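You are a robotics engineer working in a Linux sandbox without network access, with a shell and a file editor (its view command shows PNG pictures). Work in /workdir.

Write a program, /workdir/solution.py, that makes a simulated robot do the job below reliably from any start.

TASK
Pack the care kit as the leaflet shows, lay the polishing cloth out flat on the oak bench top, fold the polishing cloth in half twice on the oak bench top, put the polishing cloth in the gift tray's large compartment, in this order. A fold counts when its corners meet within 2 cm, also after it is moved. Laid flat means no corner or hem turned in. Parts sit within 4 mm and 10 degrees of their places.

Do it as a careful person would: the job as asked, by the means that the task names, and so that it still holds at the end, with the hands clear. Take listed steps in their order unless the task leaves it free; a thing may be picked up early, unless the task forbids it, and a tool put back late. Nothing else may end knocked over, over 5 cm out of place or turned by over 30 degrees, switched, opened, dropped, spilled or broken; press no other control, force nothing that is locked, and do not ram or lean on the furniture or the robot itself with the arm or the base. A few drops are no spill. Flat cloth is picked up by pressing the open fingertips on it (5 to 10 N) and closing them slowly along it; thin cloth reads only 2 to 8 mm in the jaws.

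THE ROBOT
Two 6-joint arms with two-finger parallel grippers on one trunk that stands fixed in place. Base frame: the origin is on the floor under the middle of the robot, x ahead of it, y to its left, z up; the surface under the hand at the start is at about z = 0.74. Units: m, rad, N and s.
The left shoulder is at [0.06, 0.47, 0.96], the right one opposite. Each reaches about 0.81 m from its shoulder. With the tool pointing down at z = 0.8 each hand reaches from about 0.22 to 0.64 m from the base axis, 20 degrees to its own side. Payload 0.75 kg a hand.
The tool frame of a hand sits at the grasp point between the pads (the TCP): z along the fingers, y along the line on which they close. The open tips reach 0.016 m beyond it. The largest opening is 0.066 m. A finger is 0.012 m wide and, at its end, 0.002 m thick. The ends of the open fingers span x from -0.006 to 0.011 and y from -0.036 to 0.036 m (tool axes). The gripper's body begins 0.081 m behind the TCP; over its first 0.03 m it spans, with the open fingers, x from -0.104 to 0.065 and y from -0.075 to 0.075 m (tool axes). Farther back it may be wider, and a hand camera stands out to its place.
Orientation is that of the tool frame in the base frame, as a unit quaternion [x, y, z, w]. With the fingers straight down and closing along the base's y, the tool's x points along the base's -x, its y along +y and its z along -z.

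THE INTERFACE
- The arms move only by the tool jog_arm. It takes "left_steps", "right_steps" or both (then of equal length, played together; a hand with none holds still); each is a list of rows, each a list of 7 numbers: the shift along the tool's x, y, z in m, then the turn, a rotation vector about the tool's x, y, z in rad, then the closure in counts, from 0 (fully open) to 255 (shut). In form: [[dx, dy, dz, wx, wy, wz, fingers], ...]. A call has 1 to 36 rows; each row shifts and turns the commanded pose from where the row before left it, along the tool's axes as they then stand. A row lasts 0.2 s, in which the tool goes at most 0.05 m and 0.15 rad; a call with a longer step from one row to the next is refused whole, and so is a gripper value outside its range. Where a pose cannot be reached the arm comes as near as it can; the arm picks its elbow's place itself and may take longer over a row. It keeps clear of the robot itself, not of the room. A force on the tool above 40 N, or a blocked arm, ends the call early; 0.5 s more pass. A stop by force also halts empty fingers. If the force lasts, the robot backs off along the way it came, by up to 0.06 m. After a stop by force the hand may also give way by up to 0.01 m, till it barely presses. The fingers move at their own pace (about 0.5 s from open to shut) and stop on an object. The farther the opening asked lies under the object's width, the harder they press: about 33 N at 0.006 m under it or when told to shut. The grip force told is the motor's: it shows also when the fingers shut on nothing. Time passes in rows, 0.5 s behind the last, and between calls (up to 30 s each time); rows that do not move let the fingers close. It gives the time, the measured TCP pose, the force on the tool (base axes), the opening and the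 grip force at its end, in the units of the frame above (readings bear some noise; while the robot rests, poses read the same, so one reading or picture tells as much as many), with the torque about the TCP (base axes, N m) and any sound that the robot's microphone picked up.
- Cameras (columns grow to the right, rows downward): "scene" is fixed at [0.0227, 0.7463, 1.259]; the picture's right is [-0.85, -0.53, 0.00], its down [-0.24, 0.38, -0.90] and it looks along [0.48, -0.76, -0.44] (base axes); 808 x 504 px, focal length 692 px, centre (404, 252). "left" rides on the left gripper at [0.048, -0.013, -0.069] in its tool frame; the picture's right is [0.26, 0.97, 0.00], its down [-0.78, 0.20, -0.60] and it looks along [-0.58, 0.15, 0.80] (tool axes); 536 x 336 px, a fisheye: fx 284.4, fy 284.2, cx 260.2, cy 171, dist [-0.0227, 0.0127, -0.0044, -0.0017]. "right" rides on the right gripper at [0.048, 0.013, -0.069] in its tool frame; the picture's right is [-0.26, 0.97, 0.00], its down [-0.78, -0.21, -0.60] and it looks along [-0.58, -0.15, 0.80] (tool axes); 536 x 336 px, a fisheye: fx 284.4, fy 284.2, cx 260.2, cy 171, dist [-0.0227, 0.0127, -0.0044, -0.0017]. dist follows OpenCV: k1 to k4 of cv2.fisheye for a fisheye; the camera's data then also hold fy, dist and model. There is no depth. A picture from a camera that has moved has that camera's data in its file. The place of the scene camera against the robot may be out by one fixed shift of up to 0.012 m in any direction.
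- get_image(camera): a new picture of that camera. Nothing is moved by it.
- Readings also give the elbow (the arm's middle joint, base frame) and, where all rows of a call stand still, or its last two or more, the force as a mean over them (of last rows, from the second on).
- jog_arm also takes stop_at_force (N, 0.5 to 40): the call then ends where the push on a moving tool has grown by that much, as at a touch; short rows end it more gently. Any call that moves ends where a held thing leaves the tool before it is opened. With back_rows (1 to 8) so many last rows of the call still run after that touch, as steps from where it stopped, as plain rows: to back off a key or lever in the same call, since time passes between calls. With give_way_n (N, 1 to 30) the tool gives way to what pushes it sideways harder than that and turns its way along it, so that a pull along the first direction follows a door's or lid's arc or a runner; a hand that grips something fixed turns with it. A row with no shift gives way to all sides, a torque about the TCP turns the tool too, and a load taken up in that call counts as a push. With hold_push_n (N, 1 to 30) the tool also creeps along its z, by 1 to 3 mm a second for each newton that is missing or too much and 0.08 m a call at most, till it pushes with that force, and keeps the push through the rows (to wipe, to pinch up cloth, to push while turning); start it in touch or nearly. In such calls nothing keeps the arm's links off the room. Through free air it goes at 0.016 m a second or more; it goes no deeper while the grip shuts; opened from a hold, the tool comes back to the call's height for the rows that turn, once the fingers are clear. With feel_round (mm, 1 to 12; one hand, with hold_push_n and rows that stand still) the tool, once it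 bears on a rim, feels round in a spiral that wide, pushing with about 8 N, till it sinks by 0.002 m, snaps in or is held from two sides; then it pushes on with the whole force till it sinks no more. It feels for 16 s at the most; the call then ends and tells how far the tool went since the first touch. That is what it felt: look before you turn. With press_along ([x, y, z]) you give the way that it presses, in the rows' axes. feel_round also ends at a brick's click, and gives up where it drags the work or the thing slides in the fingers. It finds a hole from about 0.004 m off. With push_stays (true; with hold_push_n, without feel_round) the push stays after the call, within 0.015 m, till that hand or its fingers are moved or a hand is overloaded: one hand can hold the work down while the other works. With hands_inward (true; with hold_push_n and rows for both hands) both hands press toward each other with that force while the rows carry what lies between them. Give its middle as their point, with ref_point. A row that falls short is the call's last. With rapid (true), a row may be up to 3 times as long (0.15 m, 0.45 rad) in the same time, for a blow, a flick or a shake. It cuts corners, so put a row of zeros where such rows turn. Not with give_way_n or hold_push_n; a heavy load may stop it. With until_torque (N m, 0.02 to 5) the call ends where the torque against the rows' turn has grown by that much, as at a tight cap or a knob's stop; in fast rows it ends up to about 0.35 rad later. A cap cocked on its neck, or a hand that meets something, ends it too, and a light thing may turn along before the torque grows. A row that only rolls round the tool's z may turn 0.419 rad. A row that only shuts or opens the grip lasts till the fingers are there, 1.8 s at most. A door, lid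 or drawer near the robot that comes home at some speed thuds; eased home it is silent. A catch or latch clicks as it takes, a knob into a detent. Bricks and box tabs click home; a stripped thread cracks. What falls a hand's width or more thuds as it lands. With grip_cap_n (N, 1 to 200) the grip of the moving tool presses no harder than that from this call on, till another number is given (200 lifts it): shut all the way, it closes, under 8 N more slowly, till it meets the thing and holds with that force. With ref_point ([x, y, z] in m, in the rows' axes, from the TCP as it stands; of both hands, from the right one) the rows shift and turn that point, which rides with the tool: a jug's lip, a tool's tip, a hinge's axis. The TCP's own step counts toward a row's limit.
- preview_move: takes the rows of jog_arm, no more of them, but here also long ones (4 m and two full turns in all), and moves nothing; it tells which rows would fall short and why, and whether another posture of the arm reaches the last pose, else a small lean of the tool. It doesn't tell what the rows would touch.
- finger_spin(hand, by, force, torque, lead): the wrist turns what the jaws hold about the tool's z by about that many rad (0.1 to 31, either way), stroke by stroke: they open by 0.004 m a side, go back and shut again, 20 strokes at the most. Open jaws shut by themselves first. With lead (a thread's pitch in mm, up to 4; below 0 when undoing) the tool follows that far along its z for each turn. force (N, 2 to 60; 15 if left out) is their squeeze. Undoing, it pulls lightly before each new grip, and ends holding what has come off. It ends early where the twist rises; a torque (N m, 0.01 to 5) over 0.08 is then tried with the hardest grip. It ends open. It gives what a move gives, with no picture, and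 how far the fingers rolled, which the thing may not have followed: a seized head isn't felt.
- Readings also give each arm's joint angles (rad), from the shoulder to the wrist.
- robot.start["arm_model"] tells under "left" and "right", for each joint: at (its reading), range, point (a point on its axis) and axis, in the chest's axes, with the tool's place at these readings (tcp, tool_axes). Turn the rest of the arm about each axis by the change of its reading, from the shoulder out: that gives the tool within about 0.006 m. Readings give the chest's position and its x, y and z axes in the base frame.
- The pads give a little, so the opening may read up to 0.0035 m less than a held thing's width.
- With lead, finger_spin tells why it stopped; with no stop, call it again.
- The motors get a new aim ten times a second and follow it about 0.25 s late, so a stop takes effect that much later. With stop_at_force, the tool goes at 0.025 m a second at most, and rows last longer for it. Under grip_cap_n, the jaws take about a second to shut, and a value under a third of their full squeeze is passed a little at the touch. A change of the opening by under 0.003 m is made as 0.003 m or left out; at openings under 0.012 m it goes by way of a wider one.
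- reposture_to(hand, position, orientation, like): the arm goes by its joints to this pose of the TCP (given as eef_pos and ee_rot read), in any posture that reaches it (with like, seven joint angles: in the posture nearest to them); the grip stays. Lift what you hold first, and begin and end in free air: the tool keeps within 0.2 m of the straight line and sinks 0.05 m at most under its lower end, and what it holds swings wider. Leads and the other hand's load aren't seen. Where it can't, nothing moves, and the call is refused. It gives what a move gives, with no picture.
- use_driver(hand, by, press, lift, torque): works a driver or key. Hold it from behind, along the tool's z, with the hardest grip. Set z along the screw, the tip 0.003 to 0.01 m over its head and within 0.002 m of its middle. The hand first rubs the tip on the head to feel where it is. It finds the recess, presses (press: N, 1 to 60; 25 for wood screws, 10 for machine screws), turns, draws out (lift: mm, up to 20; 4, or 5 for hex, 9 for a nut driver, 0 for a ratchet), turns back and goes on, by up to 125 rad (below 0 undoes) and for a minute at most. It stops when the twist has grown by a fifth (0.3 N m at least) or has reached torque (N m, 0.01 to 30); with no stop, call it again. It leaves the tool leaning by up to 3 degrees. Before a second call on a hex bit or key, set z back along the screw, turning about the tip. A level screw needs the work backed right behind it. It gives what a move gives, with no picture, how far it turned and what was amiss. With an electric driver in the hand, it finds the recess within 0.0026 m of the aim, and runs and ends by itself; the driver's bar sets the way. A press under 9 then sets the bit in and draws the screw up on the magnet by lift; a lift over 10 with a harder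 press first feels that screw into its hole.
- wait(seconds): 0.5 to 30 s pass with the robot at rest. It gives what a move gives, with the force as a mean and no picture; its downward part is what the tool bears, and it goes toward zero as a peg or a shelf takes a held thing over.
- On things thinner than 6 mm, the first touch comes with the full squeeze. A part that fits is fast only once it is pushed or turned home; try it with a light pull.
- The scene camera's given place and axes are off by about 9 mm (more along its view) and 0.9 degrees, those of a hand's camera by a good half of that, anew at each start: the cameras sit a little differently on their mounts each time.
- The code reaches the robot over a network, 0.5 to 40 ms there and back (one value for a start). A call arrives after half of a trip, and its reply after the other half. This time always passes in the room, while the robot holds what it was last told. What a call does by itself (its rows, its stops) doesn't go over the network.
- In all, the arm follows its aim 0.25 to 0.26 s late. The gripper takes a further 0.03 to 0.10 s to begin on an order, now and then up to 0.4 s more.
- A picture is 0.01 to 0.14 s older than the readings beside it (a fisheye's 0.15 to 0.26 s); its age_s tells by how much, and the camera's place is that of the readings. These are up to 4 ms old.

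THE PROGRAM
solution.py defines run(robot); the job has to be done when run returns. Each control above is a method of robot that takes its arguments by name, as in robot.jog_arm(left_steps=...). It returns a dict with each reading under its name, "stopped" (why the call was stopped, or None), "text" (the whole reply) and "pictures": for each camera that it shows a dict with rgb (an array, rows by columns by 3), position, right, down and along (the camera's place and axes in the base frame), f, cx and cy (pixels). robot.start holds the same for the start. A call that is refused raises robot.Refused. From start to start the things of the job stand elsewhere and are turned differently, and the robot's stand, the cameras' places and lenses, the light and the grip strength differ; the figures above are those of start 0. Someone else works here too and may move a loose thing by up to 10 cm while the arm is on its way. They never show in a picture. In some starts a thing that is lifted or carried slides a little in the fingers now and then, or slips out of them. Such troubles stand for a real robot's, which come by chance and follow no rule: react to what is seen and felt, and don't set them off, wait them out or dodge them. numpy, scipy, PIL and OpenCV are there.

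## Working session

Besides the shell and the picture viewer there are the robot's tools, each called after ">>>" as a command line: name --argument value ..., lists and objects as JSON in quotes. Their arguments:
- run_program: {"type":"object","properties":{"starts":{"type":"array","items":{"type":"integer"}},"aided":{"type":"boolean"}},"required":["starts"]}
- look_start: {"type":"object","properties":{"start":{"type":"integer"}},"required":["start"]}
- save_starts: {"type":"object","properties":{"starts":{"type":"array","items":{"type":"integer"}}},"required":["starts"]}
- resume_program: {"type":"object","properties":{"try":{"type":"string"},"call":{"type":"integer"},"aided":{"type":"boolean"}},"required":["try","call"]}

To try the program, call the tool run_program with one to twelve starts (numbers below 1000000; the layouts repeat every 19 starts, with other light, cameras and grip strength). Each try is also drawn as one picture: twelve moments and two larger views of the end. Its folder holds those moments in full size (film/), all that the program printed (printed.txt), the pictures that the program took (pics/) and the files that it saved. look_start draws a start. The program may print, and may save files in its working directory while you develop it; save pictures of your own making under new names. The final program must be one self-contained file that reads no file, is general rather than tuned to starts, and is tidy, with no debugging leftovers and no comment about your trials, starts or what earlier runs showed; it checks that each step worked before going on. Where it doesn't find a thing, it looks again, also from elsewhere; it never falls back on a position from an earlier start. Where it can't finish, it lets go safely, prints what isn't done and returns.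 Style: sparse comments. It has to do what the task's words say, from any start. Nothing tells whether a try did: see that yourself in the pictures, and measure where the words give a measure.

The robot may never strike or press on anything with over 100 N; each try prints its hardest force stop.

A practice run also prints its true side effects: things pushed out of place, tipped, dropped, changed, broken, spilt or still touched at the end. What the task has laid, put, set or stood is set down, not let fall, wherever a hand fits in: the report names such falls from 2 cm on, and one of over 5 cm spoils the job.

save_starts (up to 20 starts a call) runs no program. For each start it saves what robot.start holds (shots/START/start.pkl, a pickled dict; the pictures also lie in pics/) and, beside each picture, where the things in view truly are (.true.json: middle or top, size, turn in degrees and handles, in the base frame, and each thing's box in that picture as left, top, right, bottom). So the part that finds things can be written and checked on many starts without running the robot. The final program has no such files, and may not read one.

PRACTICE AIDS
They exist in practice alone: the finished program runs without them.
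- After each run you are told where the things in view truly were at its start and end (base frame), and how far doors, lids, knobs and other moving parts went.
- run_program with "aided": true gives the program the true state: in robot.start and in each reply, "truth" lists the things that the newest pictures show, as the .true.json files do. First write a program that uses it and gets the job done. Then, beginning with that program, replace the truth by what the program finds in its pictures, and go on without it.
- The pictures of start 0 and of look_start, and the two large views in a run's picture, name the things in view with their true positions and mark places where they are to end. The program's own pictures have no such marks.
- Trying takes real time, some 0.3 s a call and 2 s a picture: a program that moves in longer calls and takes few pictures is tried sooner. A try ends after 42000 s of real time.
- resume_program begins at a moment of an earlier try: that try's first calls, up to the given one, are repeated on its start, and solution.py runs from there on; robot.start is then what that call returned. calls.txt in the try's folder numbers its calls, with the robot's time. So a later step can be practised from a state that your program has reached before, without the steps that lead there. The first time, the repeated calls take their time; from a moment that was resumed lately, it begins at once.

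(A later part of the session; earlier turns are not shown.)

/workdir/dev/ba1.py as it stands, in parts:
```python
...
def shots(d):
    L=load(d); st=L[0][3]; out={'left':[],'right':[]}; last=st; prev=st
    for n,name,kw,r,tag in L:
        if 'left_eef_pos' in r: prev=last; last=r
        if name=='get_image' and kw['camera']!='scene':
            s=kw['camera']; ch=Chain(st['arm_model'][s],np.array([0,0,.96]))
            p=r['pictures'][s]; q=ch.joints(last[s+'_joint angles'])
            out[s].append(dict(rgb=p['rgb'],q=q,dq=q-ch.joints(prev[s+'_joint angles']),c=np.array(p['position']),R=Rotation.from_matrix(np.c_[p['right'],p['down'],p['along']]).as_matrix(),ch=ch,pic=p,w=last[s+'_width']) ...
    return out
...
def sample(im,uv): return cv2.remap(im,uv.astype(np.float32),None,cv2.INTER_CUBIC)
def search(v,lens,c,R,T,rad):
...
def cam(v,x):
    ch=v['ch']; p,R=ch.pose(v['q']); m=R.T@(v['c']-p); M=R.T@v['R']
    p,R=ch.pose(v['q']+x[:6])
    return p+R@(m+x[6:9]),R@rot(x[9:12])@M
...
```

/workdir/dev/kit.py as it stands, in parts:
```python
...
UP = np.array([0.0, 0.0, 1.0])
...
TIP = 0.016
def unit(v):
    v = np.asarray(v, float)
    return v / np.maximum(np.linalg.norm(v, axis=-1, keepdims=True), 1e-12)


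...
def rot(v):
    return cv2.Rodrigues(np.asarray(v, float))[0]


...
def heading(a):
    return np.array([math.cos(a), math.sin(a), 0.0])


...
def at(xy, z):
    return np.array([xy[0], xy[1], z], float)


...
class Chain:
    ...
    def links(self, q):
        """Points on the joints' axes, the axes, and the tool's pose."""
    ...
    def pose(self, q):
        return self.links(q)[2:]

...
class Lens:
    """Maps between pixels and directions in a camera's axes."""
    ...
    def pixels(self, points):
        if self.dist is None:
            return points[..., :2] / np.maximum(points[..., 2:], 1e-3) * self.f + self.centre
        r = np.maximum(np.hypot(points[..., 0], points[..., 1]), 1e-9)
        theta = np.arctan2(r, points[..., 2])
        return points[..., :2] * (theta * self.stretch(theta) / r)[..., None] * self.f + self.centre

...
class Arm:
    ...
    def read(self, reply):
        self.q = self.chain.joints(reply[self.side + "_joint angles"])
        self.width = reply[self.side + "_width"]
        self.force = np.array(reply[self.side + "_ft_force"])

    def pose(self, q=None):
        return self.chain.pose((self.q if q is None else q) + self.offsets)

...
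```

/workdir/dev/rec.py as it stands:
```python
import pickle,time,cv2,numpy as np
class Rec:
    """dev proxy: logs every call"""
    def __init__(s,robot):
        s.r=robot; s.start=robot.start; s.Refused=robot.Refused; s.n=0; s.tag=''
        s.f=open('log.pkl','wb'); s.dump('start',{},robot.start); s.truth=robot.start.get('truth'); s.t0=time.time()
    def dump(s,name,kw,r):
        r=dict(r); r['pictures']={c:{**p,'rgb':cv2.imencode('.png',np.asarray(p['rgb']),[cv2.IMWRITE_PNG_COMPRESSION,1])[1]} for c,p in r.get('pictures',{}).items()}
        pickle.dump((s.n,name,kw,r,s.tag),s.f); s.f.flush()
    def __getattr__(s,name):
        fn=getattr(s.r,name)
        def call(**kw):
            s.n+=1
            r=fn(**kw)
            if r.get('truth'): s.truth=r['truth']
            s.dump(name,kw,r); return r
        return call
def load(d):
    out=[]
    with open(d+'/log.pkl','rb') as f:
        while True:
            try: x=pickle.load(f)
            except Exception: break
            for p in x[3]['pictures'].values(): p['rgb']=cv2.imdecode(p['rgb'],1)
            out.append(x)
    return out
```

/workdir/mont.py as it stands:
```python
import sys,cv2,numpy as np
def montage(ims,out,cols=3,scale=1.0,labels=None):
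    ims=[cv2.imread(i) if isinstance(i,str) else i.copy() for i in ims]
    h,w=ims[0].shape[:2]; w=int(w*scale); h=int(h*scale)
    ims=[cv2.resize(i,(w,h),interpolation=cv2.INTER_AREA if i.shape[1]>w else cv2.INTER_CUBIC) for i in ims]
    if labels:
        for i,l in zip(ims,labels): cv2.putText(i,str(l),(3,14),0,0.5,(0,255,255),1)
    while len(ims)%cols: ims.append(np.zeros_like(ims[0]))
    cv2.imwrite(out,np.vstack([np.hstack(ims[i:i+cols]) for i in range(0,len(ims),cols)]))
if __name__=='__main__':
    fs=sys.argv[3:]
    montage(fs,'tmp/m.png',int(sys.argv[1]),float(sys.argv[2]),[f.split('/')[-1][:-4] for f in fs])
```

View /workdir/tmp/m.png

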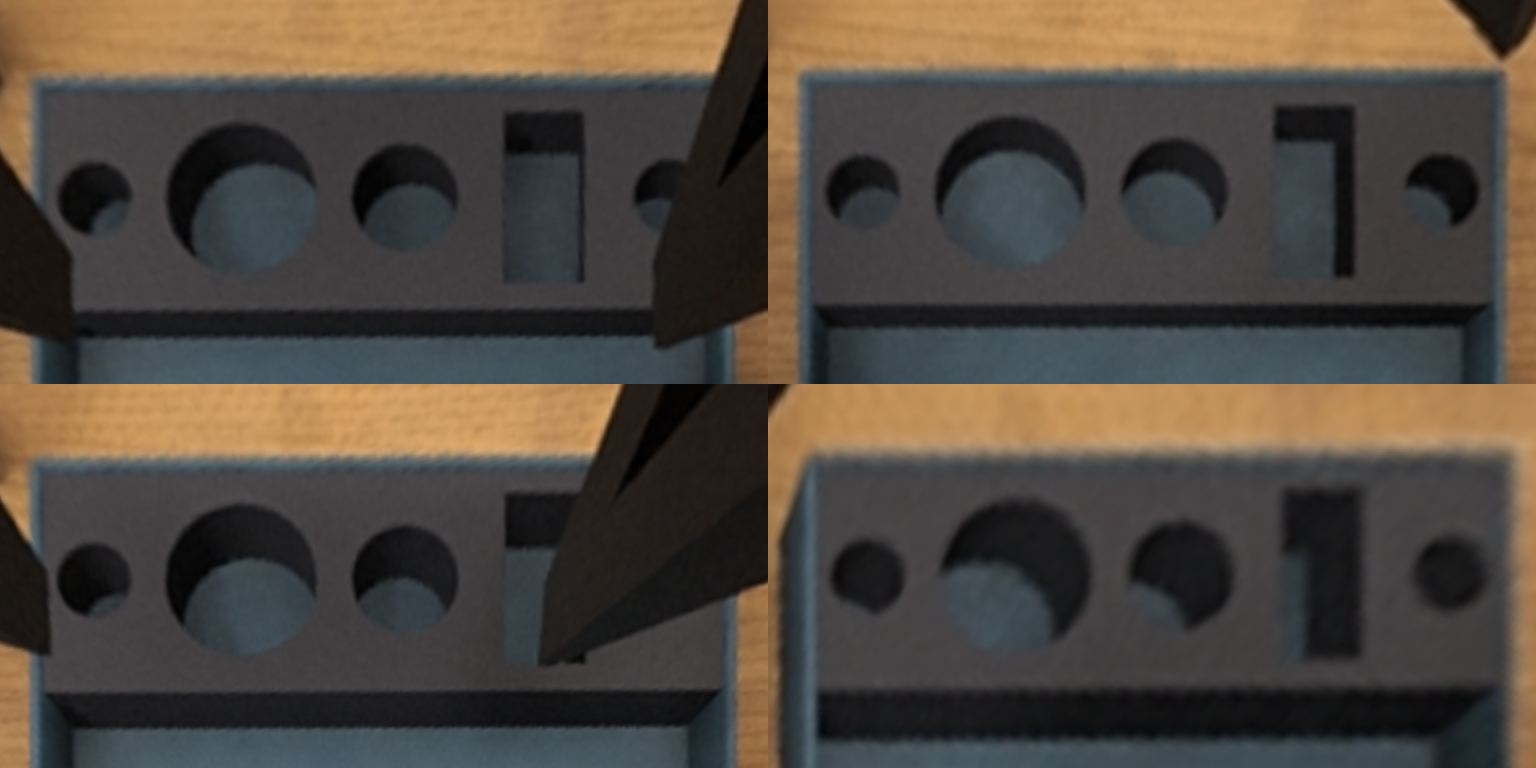

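```bash
cd /workdir; cat > dev/ba2.py <<'E'
from ba1 import *
allv=pickle.load(open('tmp/ba1.pkl','rb')); T=np.array([0.43,0.085,0])
# geometry: px, y1..y5, clearance, foam edge x, foam z, floor z, silhouette bias(px)
G0=np.array([.0895,.0905,.0445,-.0065,-.0503,-.0903,.0015,.0535,.766,.744,0,0])
def inner(G):
    P=[];N=[];K=[]
    for y,r in zip(G[[1,2,3,5]],(.01,.022,.015,.01)):
        for a in np.arange(0,6.28,0.004/r):
            P.append(T+[G[0],y,G[8]]+heading(a)*(r+G[6])); N.append(heading(a)); K.append(0)
    for n,h,l in(((1,0),.025,.011),((-1,0),.025,.011),((0,1),.011,.025),((0,-1),.011,.025)):
        n=at(n,0)
        for s in np.arange(-l+.003,l-.002,0.004): P.append(T+[G[0],G[4],G[8]]+n*(h+G[6])+np.cross(UP,n)*s); N.append(n);K.append(0)
    for y in np.arange(-.09,.091,.008):
        P.append(T+[G[7],y,G[8]]);N.append(heading(0));K.append(0)
        P.append(T+[G[7],y,G[9]]);N.append(-heading(0));K.append(1)
    return map(np.array,(P,N,K))
def search2(v,lens,c,R,G,rad):
    P,N,K=inner(G); D=np.cross(UP,N)
    uv=lens.pixels((P-c)@R); t=unit(lens.pixels((P+D*1e-3-c)@R)-uv); n=np.c_[-t[:,1],t[:,0]]
    n*=np.sign(((lens.pixels((P+N*1e-3-c)@R)-uv)*n).sum(1))[:,None]
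    wall=-((lens.pixels((P+UP*np.where(K,.02,-.02)[:,None]-c)@R)-uv)*n).sum(1)
    s=np.arange(-rad-4,rad+4.1,0.5)
    pr=sample(v['rgb'].astype(np.float32),uv[:,None]+n[:,None]*s[None,:,None])
    r=pr.mean(-1); g=(r[:,10:-6]-r[:,6:-10])
    k=np.argmax(g,1); i=np.arange(len(k)); good=g[i,k]>10; good&=(k>0)&(k<g.shape[1]-1); k=np.clip(k,1,g.shape[1]-2)
    a,b,cc=g[i,k-1],g[i,k],g[i,k+1]
    off=s[8:-8][k]+0.25*(a-cc)/np.minimum(a-2*b+cc,-1e-3)
    good&=(uv>6).all(1)&(uv<[530,330]).all(1)&(wall>5)
    return np.where(good)[0],(uv+n*off[:,None])[good],n[good]
def torque(ch,q):
    pts,ax,p,R=ch.links(q)
    ms=[(0.8,(pts[1]+pts[2])/2,1),(1.2,(pts[2]+pts[3])/2,2),(0.9,pts[3]+R[:,2]*.08-R[:,0]*0.008,5)]
    return np.array([sum(m*9.8*np.cross(c-pts[j],-UP)@ax[j] for m,c,l in ms if l>=j) for j in range(6)])
def cam2(v,x):
    return cam(v,np.r_[x[:6]+x[12:18]*v['tq']+x[18:24]*np.tanh(v['tq']/0.02)+x[24:30]*np.sign(v['dq']),x[6:12]])
if __name__=='__main__':
  for key,V in allv.items():
    lens=Lens(V[0]['pic']); c0=lens.centre.copy(); f0=lens.f.copy()
    for v in V: v['tq']=torque(v['ch'],v['q'])
    o1=[search(v,lens,*v['cam'],T,4) for v in V]; o2=[search2(v,lens,*v['cam'],G0,4) for v in V]
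    print(key)
    for name,use in(('base',[]),('lens',[42,43,44]),('sag',range(13,17)),('gbl',range(19,24)),('dbl',range(24,30)),('all',list(range(12,30))+[42,43,44])):
        idx=np.array(list(range(12))+list(use)+list(range(30,42)))
        sig=np.r_[[.05]*6,[.005]*3,[.01]*3,[.02]*18,[.003]*10,1,1,3,3,.01]
        def full(y): x=np.zeros(45); x[idx]=y*sig[idx]; return x
        def res(y):
            x=full(y); o=[]; Pi=next(inner(G0+x[30:42])); lens.centre=c0+x[42:44]; lens.f=f0*(1+x[44])
            for v,(P,uv,n),(i,uv2,n2) in zip(V,o1,o2):
                c,R=cam2(v,x); o.append(((lens.pixels((P-c)@R)-uv)*n).sum(1)+x[40]);o.append(((lens.pixels((Pi[i]-c)@R)-uv2)*n2).sum(1)+x[41])
            return np.concatenate(o+[y*0.5])
        y=least_squares(res,np.zeros(len(idx)),loss='soft_l1',f_scale=.5,max_nfev=25).x; r=res(y); x=full(y)
        print('  ',name,np.median(np.abs(r)).round(3),x[list(use)] if name!='base' else x[:12])
        if name=='all': print('     ',x[:12],'\n     G',G0+x[30:42])
E
time python3 dev/ba2.py
```

```text
('runs/004_start9', 'left')
   base 0.343 [ 0.0058 -0.0113  0.0089  0.0051  0.0135 -0.0042 -0.0014 -0.001   0.0025 -0.0041  0.0005  0.0023]
   lens 0.341 [ 4.2627  0.638  -0.0031]
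   sag 0.252 [-0.0012 -0.001  -0.0117 -0.0062]
   gbl 0.308 [-0.0009  0.0008 -0.0012 -0.0001 -0.0003]
   dbl 0.288 [ 0.0004  0.001   0.0015  0.0008  0.0004 -0.0016]
   all 0.213 [ 0.     -0.001   0.0014 -0.0089 -0.0029  0.0592 -0.      0.0017 -0.0015 -0.0003 -0.001  -0.0021 -0.0002  0.0005  0.001  -0.0002  0.0005 -0.0015  2.9113 -1.6512 -0.0018]
      [ 0.007   0.0109 -0.0096  0.004   0.0192 -0.0096  0.     -0.0003  0.0002 -0.0103  0.004   0.0028] 
     G [ 0.0886  0.0902  0.0443 -0.0067 -0.0502 -0.0897  0.0015  0.0537  0.7661  0.7469 -0.2932 -0.1544]
('runs/004_start9', 'right')
   base 0.26 [-0.0168 -0.0127  0.013   0.0287  0.0061 -0.0012  0.0042 -0.0022 -0.0041 -0.0015  0.0026 -0.0133]
   lens 0.252 [ 2.5988 -3.5112 -0.0012]
   sag 0.219 [-0.0001 -0.0019 -0.0048  0.0067]
   gbl 0.233 [-0.0013  0.0017 -0.0017  0.0008 -0.003 ]
   dbl 0.23 [-0.0004 -0.0002 -0.0002 -0.0005 -0.0006 -0.001 ]
   all 0.198 [-0.     -0.0002 -0.001  -0.0048  0.0031  0.0015  0.     -0.0005  0.0016 -0.0008 -0.0005 -0.001  -0.0003 -0.0001 -0.0002 -0.0007 -0.0003 -0.0008  0.9855 -2.5627 -0.0026]
      [-0.0172 -0.0031  0.0099  0.0298  0.0063 -0.0085  0.0037 -0.0021 -0.0049 -0.0066  0.0107 -0.009 ] 
     G [ 0.0894  0.0912  0.0449 -0.0064 -0.05   -0.0896  0.0016  0.0543  0.7654  0.7457 -0.4244 -0.2919]
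('runs/004_start3', 'left')
   base 0.259 [ 0.035   0.0048 -0.0035 -0.088   0.0044  0.0173  0.0013  0.0031 -0.0045 -0.0064 -0.0001 -0.0068]
   lens 0.26 [ 1.8941  0.2363 -0.0024]
   sag 0.206 [ 0.0005  0.0008 -0.0007 -0.0024]
   gbl 0.257 [ 0.0005 -0.0004  0.0005  0.0001  0.0014]
   dbl 0.244 [-0.0001 -0.0001 -0.0005 -0.0002 -0.0003  0.0007]
   all 0.179 [ 0.      0.0003  0.0006 -0.0011 -0.0086  0.0146 -0.     -0.0004 -0.     -0.      0.0009  0.0002  0.      0.0001 -0.0001 -0.0002 -0.0004  0.0004  1.4797  1.947  -0.0003]
      [ 0.0344 -0.0026 -0.0001 -0.0874  0.0012  0.0112  0.0001  0.0032 -0.0042 -0.0128 -0.002  -0.0043] 
     G [ 0.089   0.0897  0.0438 -0.0069 -0.0502 -0.0896  0.0016  0.0546  0.7651  0.7454 -0.8373 -0.2383]
('runs/004_start3', 'right')
   base 0.235 [ 0.0159 -0.0011  0.0016 -0.0525  0.0033 -0.0086 -0.0045 -0.0048  0.007   0.0105  0.0092 -0.0065]
   lens 0.236 [ 1.1734  1.0454 -0.0007]
   sag 0.217 [-0.0002 -0.0009 -0.0042  0.0054]
   gbl 0.23 [ 0.0002 -0.0001 -0.0012  0.0002  0.0005]
   dbl 0.229 [ 0.0001 -0.0002 -0.0001  0.0001 -0.0003 -0.0006]
   all 0.208 [ 0.     -0.0001 -0.0008 -0.0011  0.0067  0.0217  0.      0.0008 -0.0003 -0.001   0.0001  0.001   0.0001 -0.0001 -0.0001 -0.0001 -0.     -0.0006  0.0949  1.7303  0.002 ]
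      [ 0.0156  0.0056 -0.0016 -0.0519  0.004  -0.0052 -0.0048 -0.0052  0.0054  0.0105  0.0057 -0.0106] 
     G [ 0.0892  0.0908  0.0447 -0.0066 -0.0501 -0.0895  0.0015  0.0544  0.7657  0.7463 -0.3128 -0.1535]
real	0m52.541s
user	1m16.420s
sys	0m0.303s
```

```bash
cd /workdir; cat > dev/f1.py <<'E'
from ba1 import *
allv=pickle.load(open('tmp/ba1.pkl','rb'))
X={('9','left'):[-0.0005,-0.0007,0.001,-.007,.002,.002],('9','right'):[0.0042,-0.0022,-0.0045,-0.0015,0.0026,-0.0133],('3','left'):[0.001,0.0031,-0.0045,-0.0064,-0.0001,-0.0068],('3','right'):[-0.0045,-0.0048,0.007,0.0105,0.0092,-0.0065]}
out=[]
for (d,s),V in allv.items():
    v=V[1]; lens=Lens(v['pic']); x=np.array(X[d[-1],s])
    ms=[(u['ch'].pose(u['q'])[1].T@(u['c']-u['ch'].pose(u['q'])[0])) for u in V]; m=np.mean(ms,0); print(m,np.std(ms,0))
    M=rot(x[3:])@v['ch'].pose(v['q'])[1].T@v['R']
    for sy in(-1,1):
        P=np.array([[.006,sy*.033,.016],[-.006,sy*.033,.016],[.006,sy*.035,.016],[0,sy*.033,0]])
        uv=lens.pixels((P-m-x[:3])@M); c=uv[0].astype(int)-[32,15]
        im=cv2.resize(((v['rgb'][c[1]:c[1]+64,c[0]:c[0]+64,::-1]/255)**.6*255).astype(np.uint8),None,fx=6,fy=6,interpolation=2)
        for u in uv: cv2.circle(im,tuple(((u-c+.5)*6).astype(int)),2,(0,255,0),-1)
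        out.append(im)
montage(out,'tmp/m.png',4,1)
E
python3 dev/f1.py
```

```text
[ 0.0481 -0.0131 -0.0696] [0.0003 0.0002 0.0003]
[ 0.0476  0.0128 -0.0694] [0.0003 0.0003 0.0003]
[ 0.0481 -0.0132 -0.0696] [0.0003 0.0003 0.0003]
[ 0.0477  0.0127 -0.0692] [0.0003 0.0003 0.0003]
```

View /workdir/tmp/m.png

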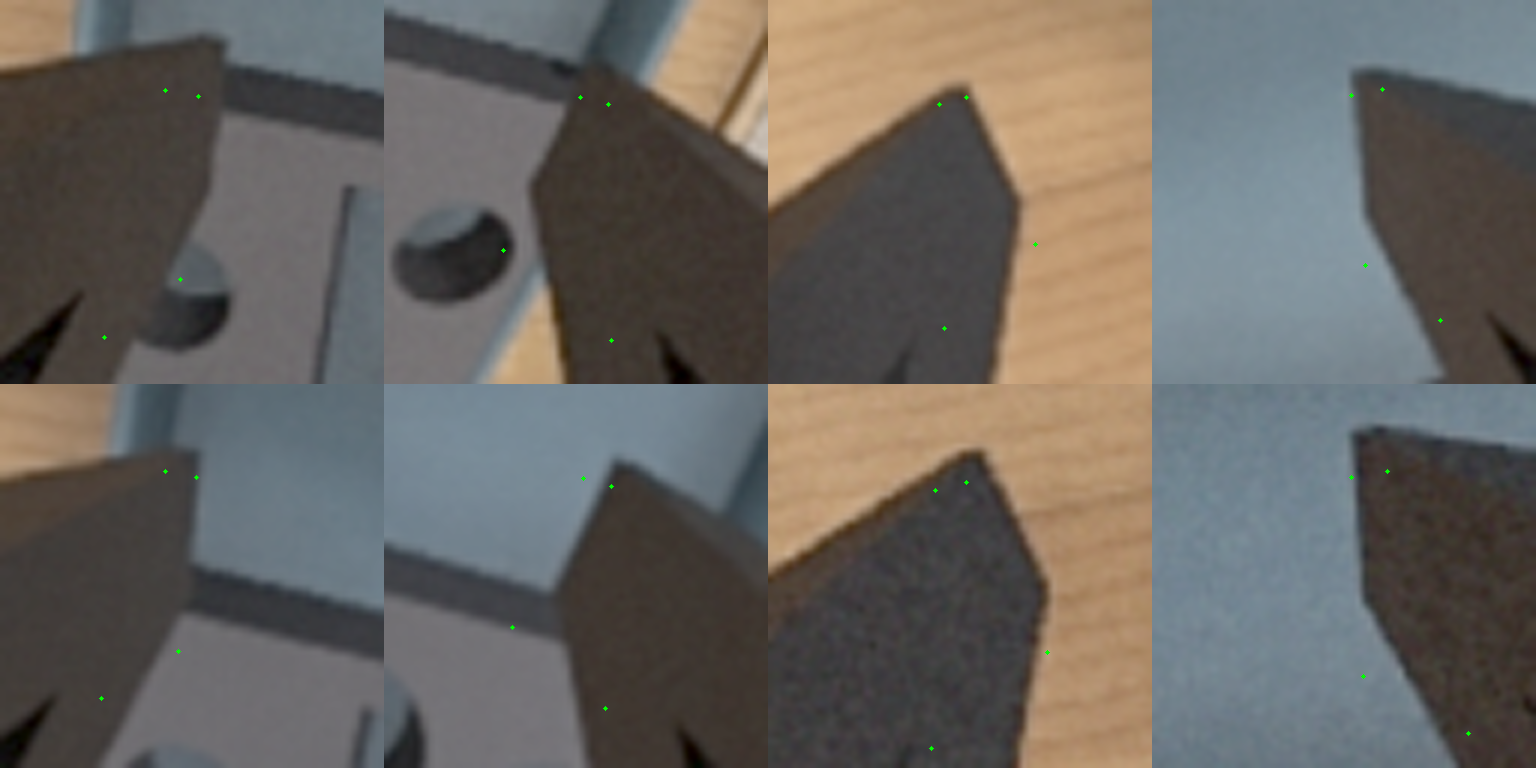

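```bash
cd /workdir; cat > dev/f2.py <<'E'
from ba1 import *
allv=pickle.load(open('tmp/ba1.pkl','rb'))
F0=np.array([.0073,-.0023,.0014,.18,.18,.36,0.0])
def edges(F,w):
    hi,lo,th,sh,sl,sy,b=F; P=[];D=[];C=[]
    for s in(-1,1):
        for d in np.arange(.002,.032,.002):
            P.append([hi+sh*d,s*(w/2+th+sy*d),TIP-d]);D.append([sh,s*sy,-1]);C.append(s)
            P.append([lo-sl*d,s*w/2,TIP-d]);D.append([sl,0,1]);C.append(s)
        for x in np.linspace(lo+.0012,hi-.0012,6): P.append([x,s*w/2,TIP]);D.append([1,0,0]);C.append(s)
    return np.array(P),np.array(D)*np.array(C)[:,None]
def srch(img,lens,m,M,F,w,rad):
    P,D=edges(F,w)
    uv=lens.pixels((P-m)@M); t=unit(lens.pixels((P+D*1e-4-m)@M)-uv); n=-np.c_[-t[:,1],t[:,0]]
    s=np.arange(-rad-1,rad+1.1,0.5)
    r=sample(img,uv[:,None]+n[:,None]*s[None,:,None]); g=r[:,4:]-r[:,:-4]
    k=np.argmax(g*(r[:,:-4]<55),1); i=np.arange(len(k)); good=g[i,k]>20; good&=(k>0)&(k<g.shape[1]-1); k=np.clip(k,1,g.shape[1]-2)
    a,b,cc=g[i,k-1],g[i,k],g[i,k+1]
    off=s[2:-2][k]+np.clip(0.25*(a-cc)/np.minimum(a-2*b+cc,-1e-3),-1,1)
    return np.where(good)[0],(uv+n*off[:,None])[good],n[good]
def coarse(img,lens,m,M,w):
    P,D=edges(F0,w); g=np.arange(-.014,.0141,.002); S=np.array(list(itertools.product(g,g,g)))[:,None]
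    uv=lens.pixels((P-m-S)@M); t=unit(lens.pixels((P+D*1e-4-m-S)@M)-uv); n=-np.stack([-t[...,1],t[...,0]],-1)
    im=np.clip(img,35,75)
    return S[np.argmax((sample(im,uv+4*n)-sample(im,uv-4*n)).sum(1)),0]
items=[]
for (d,s),V in allv.items():
    v=V[1]; p,R=v['ch'].pose(v['q'])
    items.append((np.max([u['rgb'].mean(-1) for u in V if u['w']>0.06],0).astype(np.float32),s,R.T@v['R']))
for i in range(20):
    st=pickle.load(open(f'shots/{i}/start.pkl','rb'))
    for s in('left','right'):
        p=st['pictures'][s]; R=Rotation.from_quat(st[s+'_ee_rot']).as_matrix()
        items.append((p['rgb'].mean(-1).astype(np.float32),s,R.T@np.c_[p['right'],p['down'],p['along']]))
        if i<2: print(R.T@(p['position']-st[s+'_eef_pos']))
lens=Lens(p); X=np.zeros((len(items),6)); F=F0.copy()
Mn={s:Rotation.from_matrix([it[2] for it in items if it[1]==s]).mean().as_matrix() for s in('left','right')}
mn={'left':np.array([.048,-.013,-.0695]),'right':np.array([.048,.013,-.0695])}
for k,(img,s,M) in enumerate(items): X[k,:3]=coarse(img,lens,mn[s],Mn[s],.066)
for rad in(8,4,3):
    obs=[srch(img,lens,mn[s]+x[:3],rot(x[3:])@Mn[s],F,.066,rad) for x,(img,s,M) in zip(X,items)]
    def res(y):
        F=y[:7]; P,_=edges(F,.066); o=[(F-F0)/[.01,.01,.001,.02,.1,.1,.3]*.3]
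        for x,(i,uv,n),(img,s,M) in zip(y[7:].reshape(-1,6),obs,items):
            o+=[((lens.pixels((P[i]-mn[s]-x[:3])@rot(x[3:])@Mn[s])-uv)*n).sum(1)+F[6],x/[.003,.003,.003,.005,.005,.005]*.3]
        return np.concatenate(o)
    y=least_squares(res,np.r_[F,X.ravel()],loss='soft_l1',f_scale=.7,x_scale='jac',max_nfev=12).x; F=y[:7]; X=y[7:].reshape(-1,6)
    print(F,np.median(np.abs(res(y))),[len(o[0]) for o in obs])
print(X[:6]*1000, X[4:].mean(0)*1000,X[4:].std(0)*1000, np.abs(X).max(0)*1000)
E
time python3 dev/f2.py
```

```text
[ 0.0481 -0.0131 -0.0698]
[ 0.0477  0.0124 -0.0692]
[ 0.0482 -0.0131 -0.0699]
[ 0.0476  0.0126 -0.0696]
[ 0.0074 -0.0027  0.0011  0.205   0.189   0.4022 -0.0899] 0.252173712282066 [72, 67, 72, 72, 68, 68, 71, 71, 71, 70, 70, 67, 70, 69, 63, 70, 70, 71, 71, 71, 69, 70, 68, 70, 69, 69, 61, 68, 60, 69, 68, 71, 70, 71, 65, 70, 69, 70, 66, 71, 65, 70, 68, 70]
[ 0.0087 -0.0014 -0.0011  0.2573  0.1725  0.268   1.0013] 0.13714307384069002 [72, 68, 72, 72, 68, 68, 71, 71, 71, 68, 71, 67, 71, 65, 63, 69, 67, 70, 70, 71, 71, 68, 67, 68, 68, 70, 60, 62, 61, 68, 69, 71, 69, 70, 62, 69, 67, 68, 62, 69, 65, 70, 69, 70]
[ 0.0086 -0.0017 -0.0009  0.2581  0.1702  0.2644  0.5878] 0.14048127136116118 [72, 66, 72, 72, 67, 67, 70, 70, 71, 70, 67, 68, 71, 67, 58, 71, 66, 67, 68, 70, 71, 67, 65, 68, 65, 70, 57, 71, 56, 68, 68, 70, 68, 70, 61, 66, 65, 64, 64, 68, 67, 70, 68, 69]
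[[ -0.3364   1.9441  -1.3214  28.4954  -1.8652  -2.5888]
 [  4.1575  -4.4869  -4.9282 -20.341    5.5924  -8.8715]
 [  0.2028   4.6881  -3.3332  13.2446   5.4401   2.7611]
 [ -3.6134  -6.8599   5.4878  -2.3664   2.5185   1.3255]
 [  5.9274  -3.2483  -3.9483  46.0165  13.9923   9.4602]
 [  0.3885  -5.6697  -5.0119 -17.4255   0.8676  -6.5588]] [-0.0061 -0.5237 -0.988   0.0243 -1.4137 -0.1292] [ 3.1134  4.1437  4.0667 29.7546  9.2793  7.2458] [ 6.4995  8.79    8.5666 51.2124 21.7557 19.1618]
real	0m15.210s
user	0m20.228s
sys	0m0.227s
```

```bash
cd /workdir; python3 - <<'E'
s=open('dev/f2.py').read()
s=s.replace("F0=np.array([.0073,-.0023,.0014,.18,.18,.36,0.0])","F0=np.array([.0073,-.0023,.0014,.18,.18,.36,0.0,0,0,0,0,0])")
s=s.replace("hi,lo,th,sh,sl,sy,b=F;","hi,lo,th,sh,sl,sy,b,qa,qb,yi,y0,qc=F;")
s=s.replace("hi+sh*d,s*(w/2+th+sy*d)","hi+sh*d+qa*d*d,s*(w/2+th+sy*d+qb*d*d)").replace("[lo-sl*d,s*w/2,","[lo-sl*d+qc*d*d,s*(w/2+yi*d+y0),").replace("[x,s*w/2,TIP]","[x,s*(w/2+y0),TIP]")
s=s.replace("y[:7]","y[:12]").replace("y[7:]","y[12:]").replace("[.01,.01,.001,.02,.1,.1,.3]","[.01,.01,.001,.1,.1,.1,.3,5,5,.1,.001,5]").replace("max_nfev=12","max_nfev=25").replace(",[len(o[0]) for o in obs]","")
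s+='''
for s0 in('left','right'):
    P,_=edges(F,.066); A=np.full((len(items),72),np.nan)
    for k,(x,(i,uv,n),(img,s,M)) in enumerate(zip(X,obs,items)):
        if s==s0: A[k,i]=((lens.pixels((P[i]-mn[s]-x[:3])@rot(x[3:])@Mn[s])-uv)*n).sum(1)+F[6]
    a=np.nanmedian(A,0).round(1).reshape(2,36); print(s0,X[[it[1]==s0 for it in items]].mean(0)*1000); print(a[:,0:30:2],a[:,1:30:2],a[:,30:],sep='\\n')
'''
open('dev/f2.py','w').write(s)
E
time python3 dev/f2.py
```

```text
[ 0.0481 -0.0131 -0.0698]
[ 0.0477  0.0124 -0.0692]
[ 0.0482 -0.0131 -0.0699]
[ 0.0476  0.0126 -0.0696]
[ 0.0089 -0.0007  0.0024  0.2217  0.3279  0.3555 -1.1427 -0.3709  1.0224  0.0828 -0.0013  0.2188] 0.12249860999809803
[ 0.009  -0.001   0.0013  0.2075  0.3416  0.4005 -0.5852  0.0473  0.0068  0.0935 -0.0009 -0.1196] 0.11025054101432485
[ 0.0089 -0.001   0.0013  0.2087  0.3446  0.3991 -0.5258  0.0213  0.059   0.0947 -0.0008 -0.1024] 0.10689013770293443
[[-0.4067 -0.8196  0.1667  1.3522 -0.936  -9.603 ]
 [ 4.7539 -2.1569 -3.3451  0.6713  0.7267 -2.3305]
 [ 0.4205  2.741  -2.0587 -5.8239  3.8734 -1.3292]
 [-3.7887 -5.8171  6.5959  9.0706  5.889   3.19  ]
 [ 6.4841 -7.5557 -1.1601  5.2501  6.0231 -2.4177]
 [ 0.524  -3.6598 -3.8505  1.432   0.3271 -1.5456]] [-0.0271 -0.6296  0.5032 -1.0309 -0.7083 -0.3235] [3.5482 3.9847 3.9793 7.1176 5.6807 4.4738] [ 7.3911  8.8613 10.1353 29.7711 12.7725  9.6546]
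left [ 0.2759 -0.3067 -0.0357  0.8354 -1.3851 -2.5063]
[[ 0.1 -0.   0.   0.   0.  -0.1  0.  -0.   0.1 -0.   0.  -0.1  0.   0.1 -0. ]
 [ 0.1 -0.   0.1  0.   0.   0.   0.   0.1  0.  -0.  -0.   0.  -0.  -0.  -0. ]]
[[-0.  -0.   0.  -0.1 -0.1  0.  -0.  -0.  -0.1  0.  -0.  -0.   0.   0.   0. ]
 [ 0.   0.1  0.  -0.   0.   0.1  0.   0.   0.  -0.   0.  -0.  -0.  -0.  -0. ]]
[[-0.1 -0.   0.   0.2  0.1  0.1]
 [-0.  -0.   0.   0.   0.   0. ]]
right [-0.2807 -1.1132  1.0123 -2.4701  0.5316  1.4602]
[[ 0.1  0.   0.  -0.  -0.   0.   0.   0.  -0.   0.  -0.  -0.   0.1  0.   0. ]
 [ 0.  -0.1 -0.  -0.   0.   0.1  0.   0.   0.1  0.  -0.   0.  -0.   0.   0.1]]
[[-0.1  0.  -0.  -0.   0.   0.1  0.1  0.   0.1 -0.  -0.1  0.   0.  -0.   0. ]
 [ 0.   0.  -0.  -0.  -0.1 -0.1 -0.1 -0.1  0.1  0.1  0.1 -0.   0.1 -0.  -0. ]]
[[-0.   0.  -0.   0.  -0.1 -0.1]
 [ 0.  -0.  -0.   0.1  0.1  0.2]]
real	0m19.637s
user	0m26.354s
sys	0m0.182s
```

```bash
cd /workdir; cat > dev/c1.py <<'E'
from ba1 import *
def wood(rgb):
    h=cv2.cvtColor(rgb,cv2.COLOR_RGB2HSV); m=(h[...,0]>8)&(h[...,0]<22)&(h[...,1]>100)&(h[...,2]>90)
    return np.median(rgb[m],0)
o=[]
for i in range(20):
    st=pickle.load(open(f'shots/{i}/start.pkl','rb'))
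    print(i,[wood(st['pictures'][s]['rgb']).astype(int).tolist() for s in('left','right','scene')],end='  ' if i%2==0 else '\n')
S=shots('runs/004_start9')
print([wood(v['rgb']).astype(int).tolist() for v in S['left'][:10]])
import json
out=[]
for i,n in((4,'polish stick'),(4,'rouge stick'),(13,'rouge stick'),(13,'polish stick'),(11,'polish stick'),(12,'polish stick'),(12,'gem wash bottle'),(11,'gem wash bottle'),(14,'silver dip jar'),(12,'silver dip jar'),(9,'buffing block'),(18,'buffing block')):
    b=[t for t in json.load(open(f'shots/{i}/pics/000_scene.true.json'))['things'] if t['name']==n][0]['box']
    im=cv2.imread(f'shots/{i}/pics/000_scene.png')
    out.append(cv2.resize(cv2.getRectSubPix(im,(88,88),((b[0]+b[2])/2,(b[1]+b[3])/2)),None,fx=3,fy=3,interpolation=2))
montage(out,'tmp/m.png',6,1)
E
python3 dev/c1.py
```

```text
0 [[182, 131, 81], [166, 119, 72], [147, 109, 68]]  1 [[181, 136, 85], [174, 125, 78], [160, 117, 72]]
2 [[176, 126, 75], [137, 99, 60], [164, 114, 67]]  3 [[149, 112, 74], [150, 105, 67], [133, 99, 65]]
4 [[164, 113, 71], [152, 105, 62], [166, 116, 71]]  5 [[189, 133, 78], [163, 106, 59], [151, 109, 63]]
6 [[145, 107, 66], [153, 106, 61], [147, 97, 57]]  7 [[134, 97, 63], [136, 98, 60], [132, 95, 58]]
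8 [[148, 113, 74], [159, 116, 72], [134, 95, 59]]  9 [[150, 110, 69], [157, 111, 69], [156, 112, 69]]
10 [[171, 125, 77], [183, 129, 77], [158, 113, 68]]  11 [[178, 123, 74], [139, 96, 57], [151, 106, 63]]
12 [[135, 94, 53], [153, 107, 63], [156, 112, 68]]  13 [[205, 152, 93], [165, 117, 67], [179, 123, 69]]
14 [[165, 122, 76], [162, 103, 57], [151, 103, 61]]  15 [[159, 115, 69], [144, 103, 62], [161, 116, 71]]
16 [[194, 144, 91], [145, 105, 66], [147, 108, 68]]  17 [[168, 119, 74], [143, 98, 60], [123, 84, 51]]
18 [[152, 105, 61], [170, 114, 66], [151, 108, 63]]  19 [[166, 121, 76], [146, 109, 69], [147, 106, 66]]
[[164, 119, 74], [162, 118, 74], [155, 112, 70], [138, 99, 61], [164, 120, 75], [164, 119, 76], [151, 109, 69], [174, 126, 79], [171, 126, 82], [164, 119, 74]]
```

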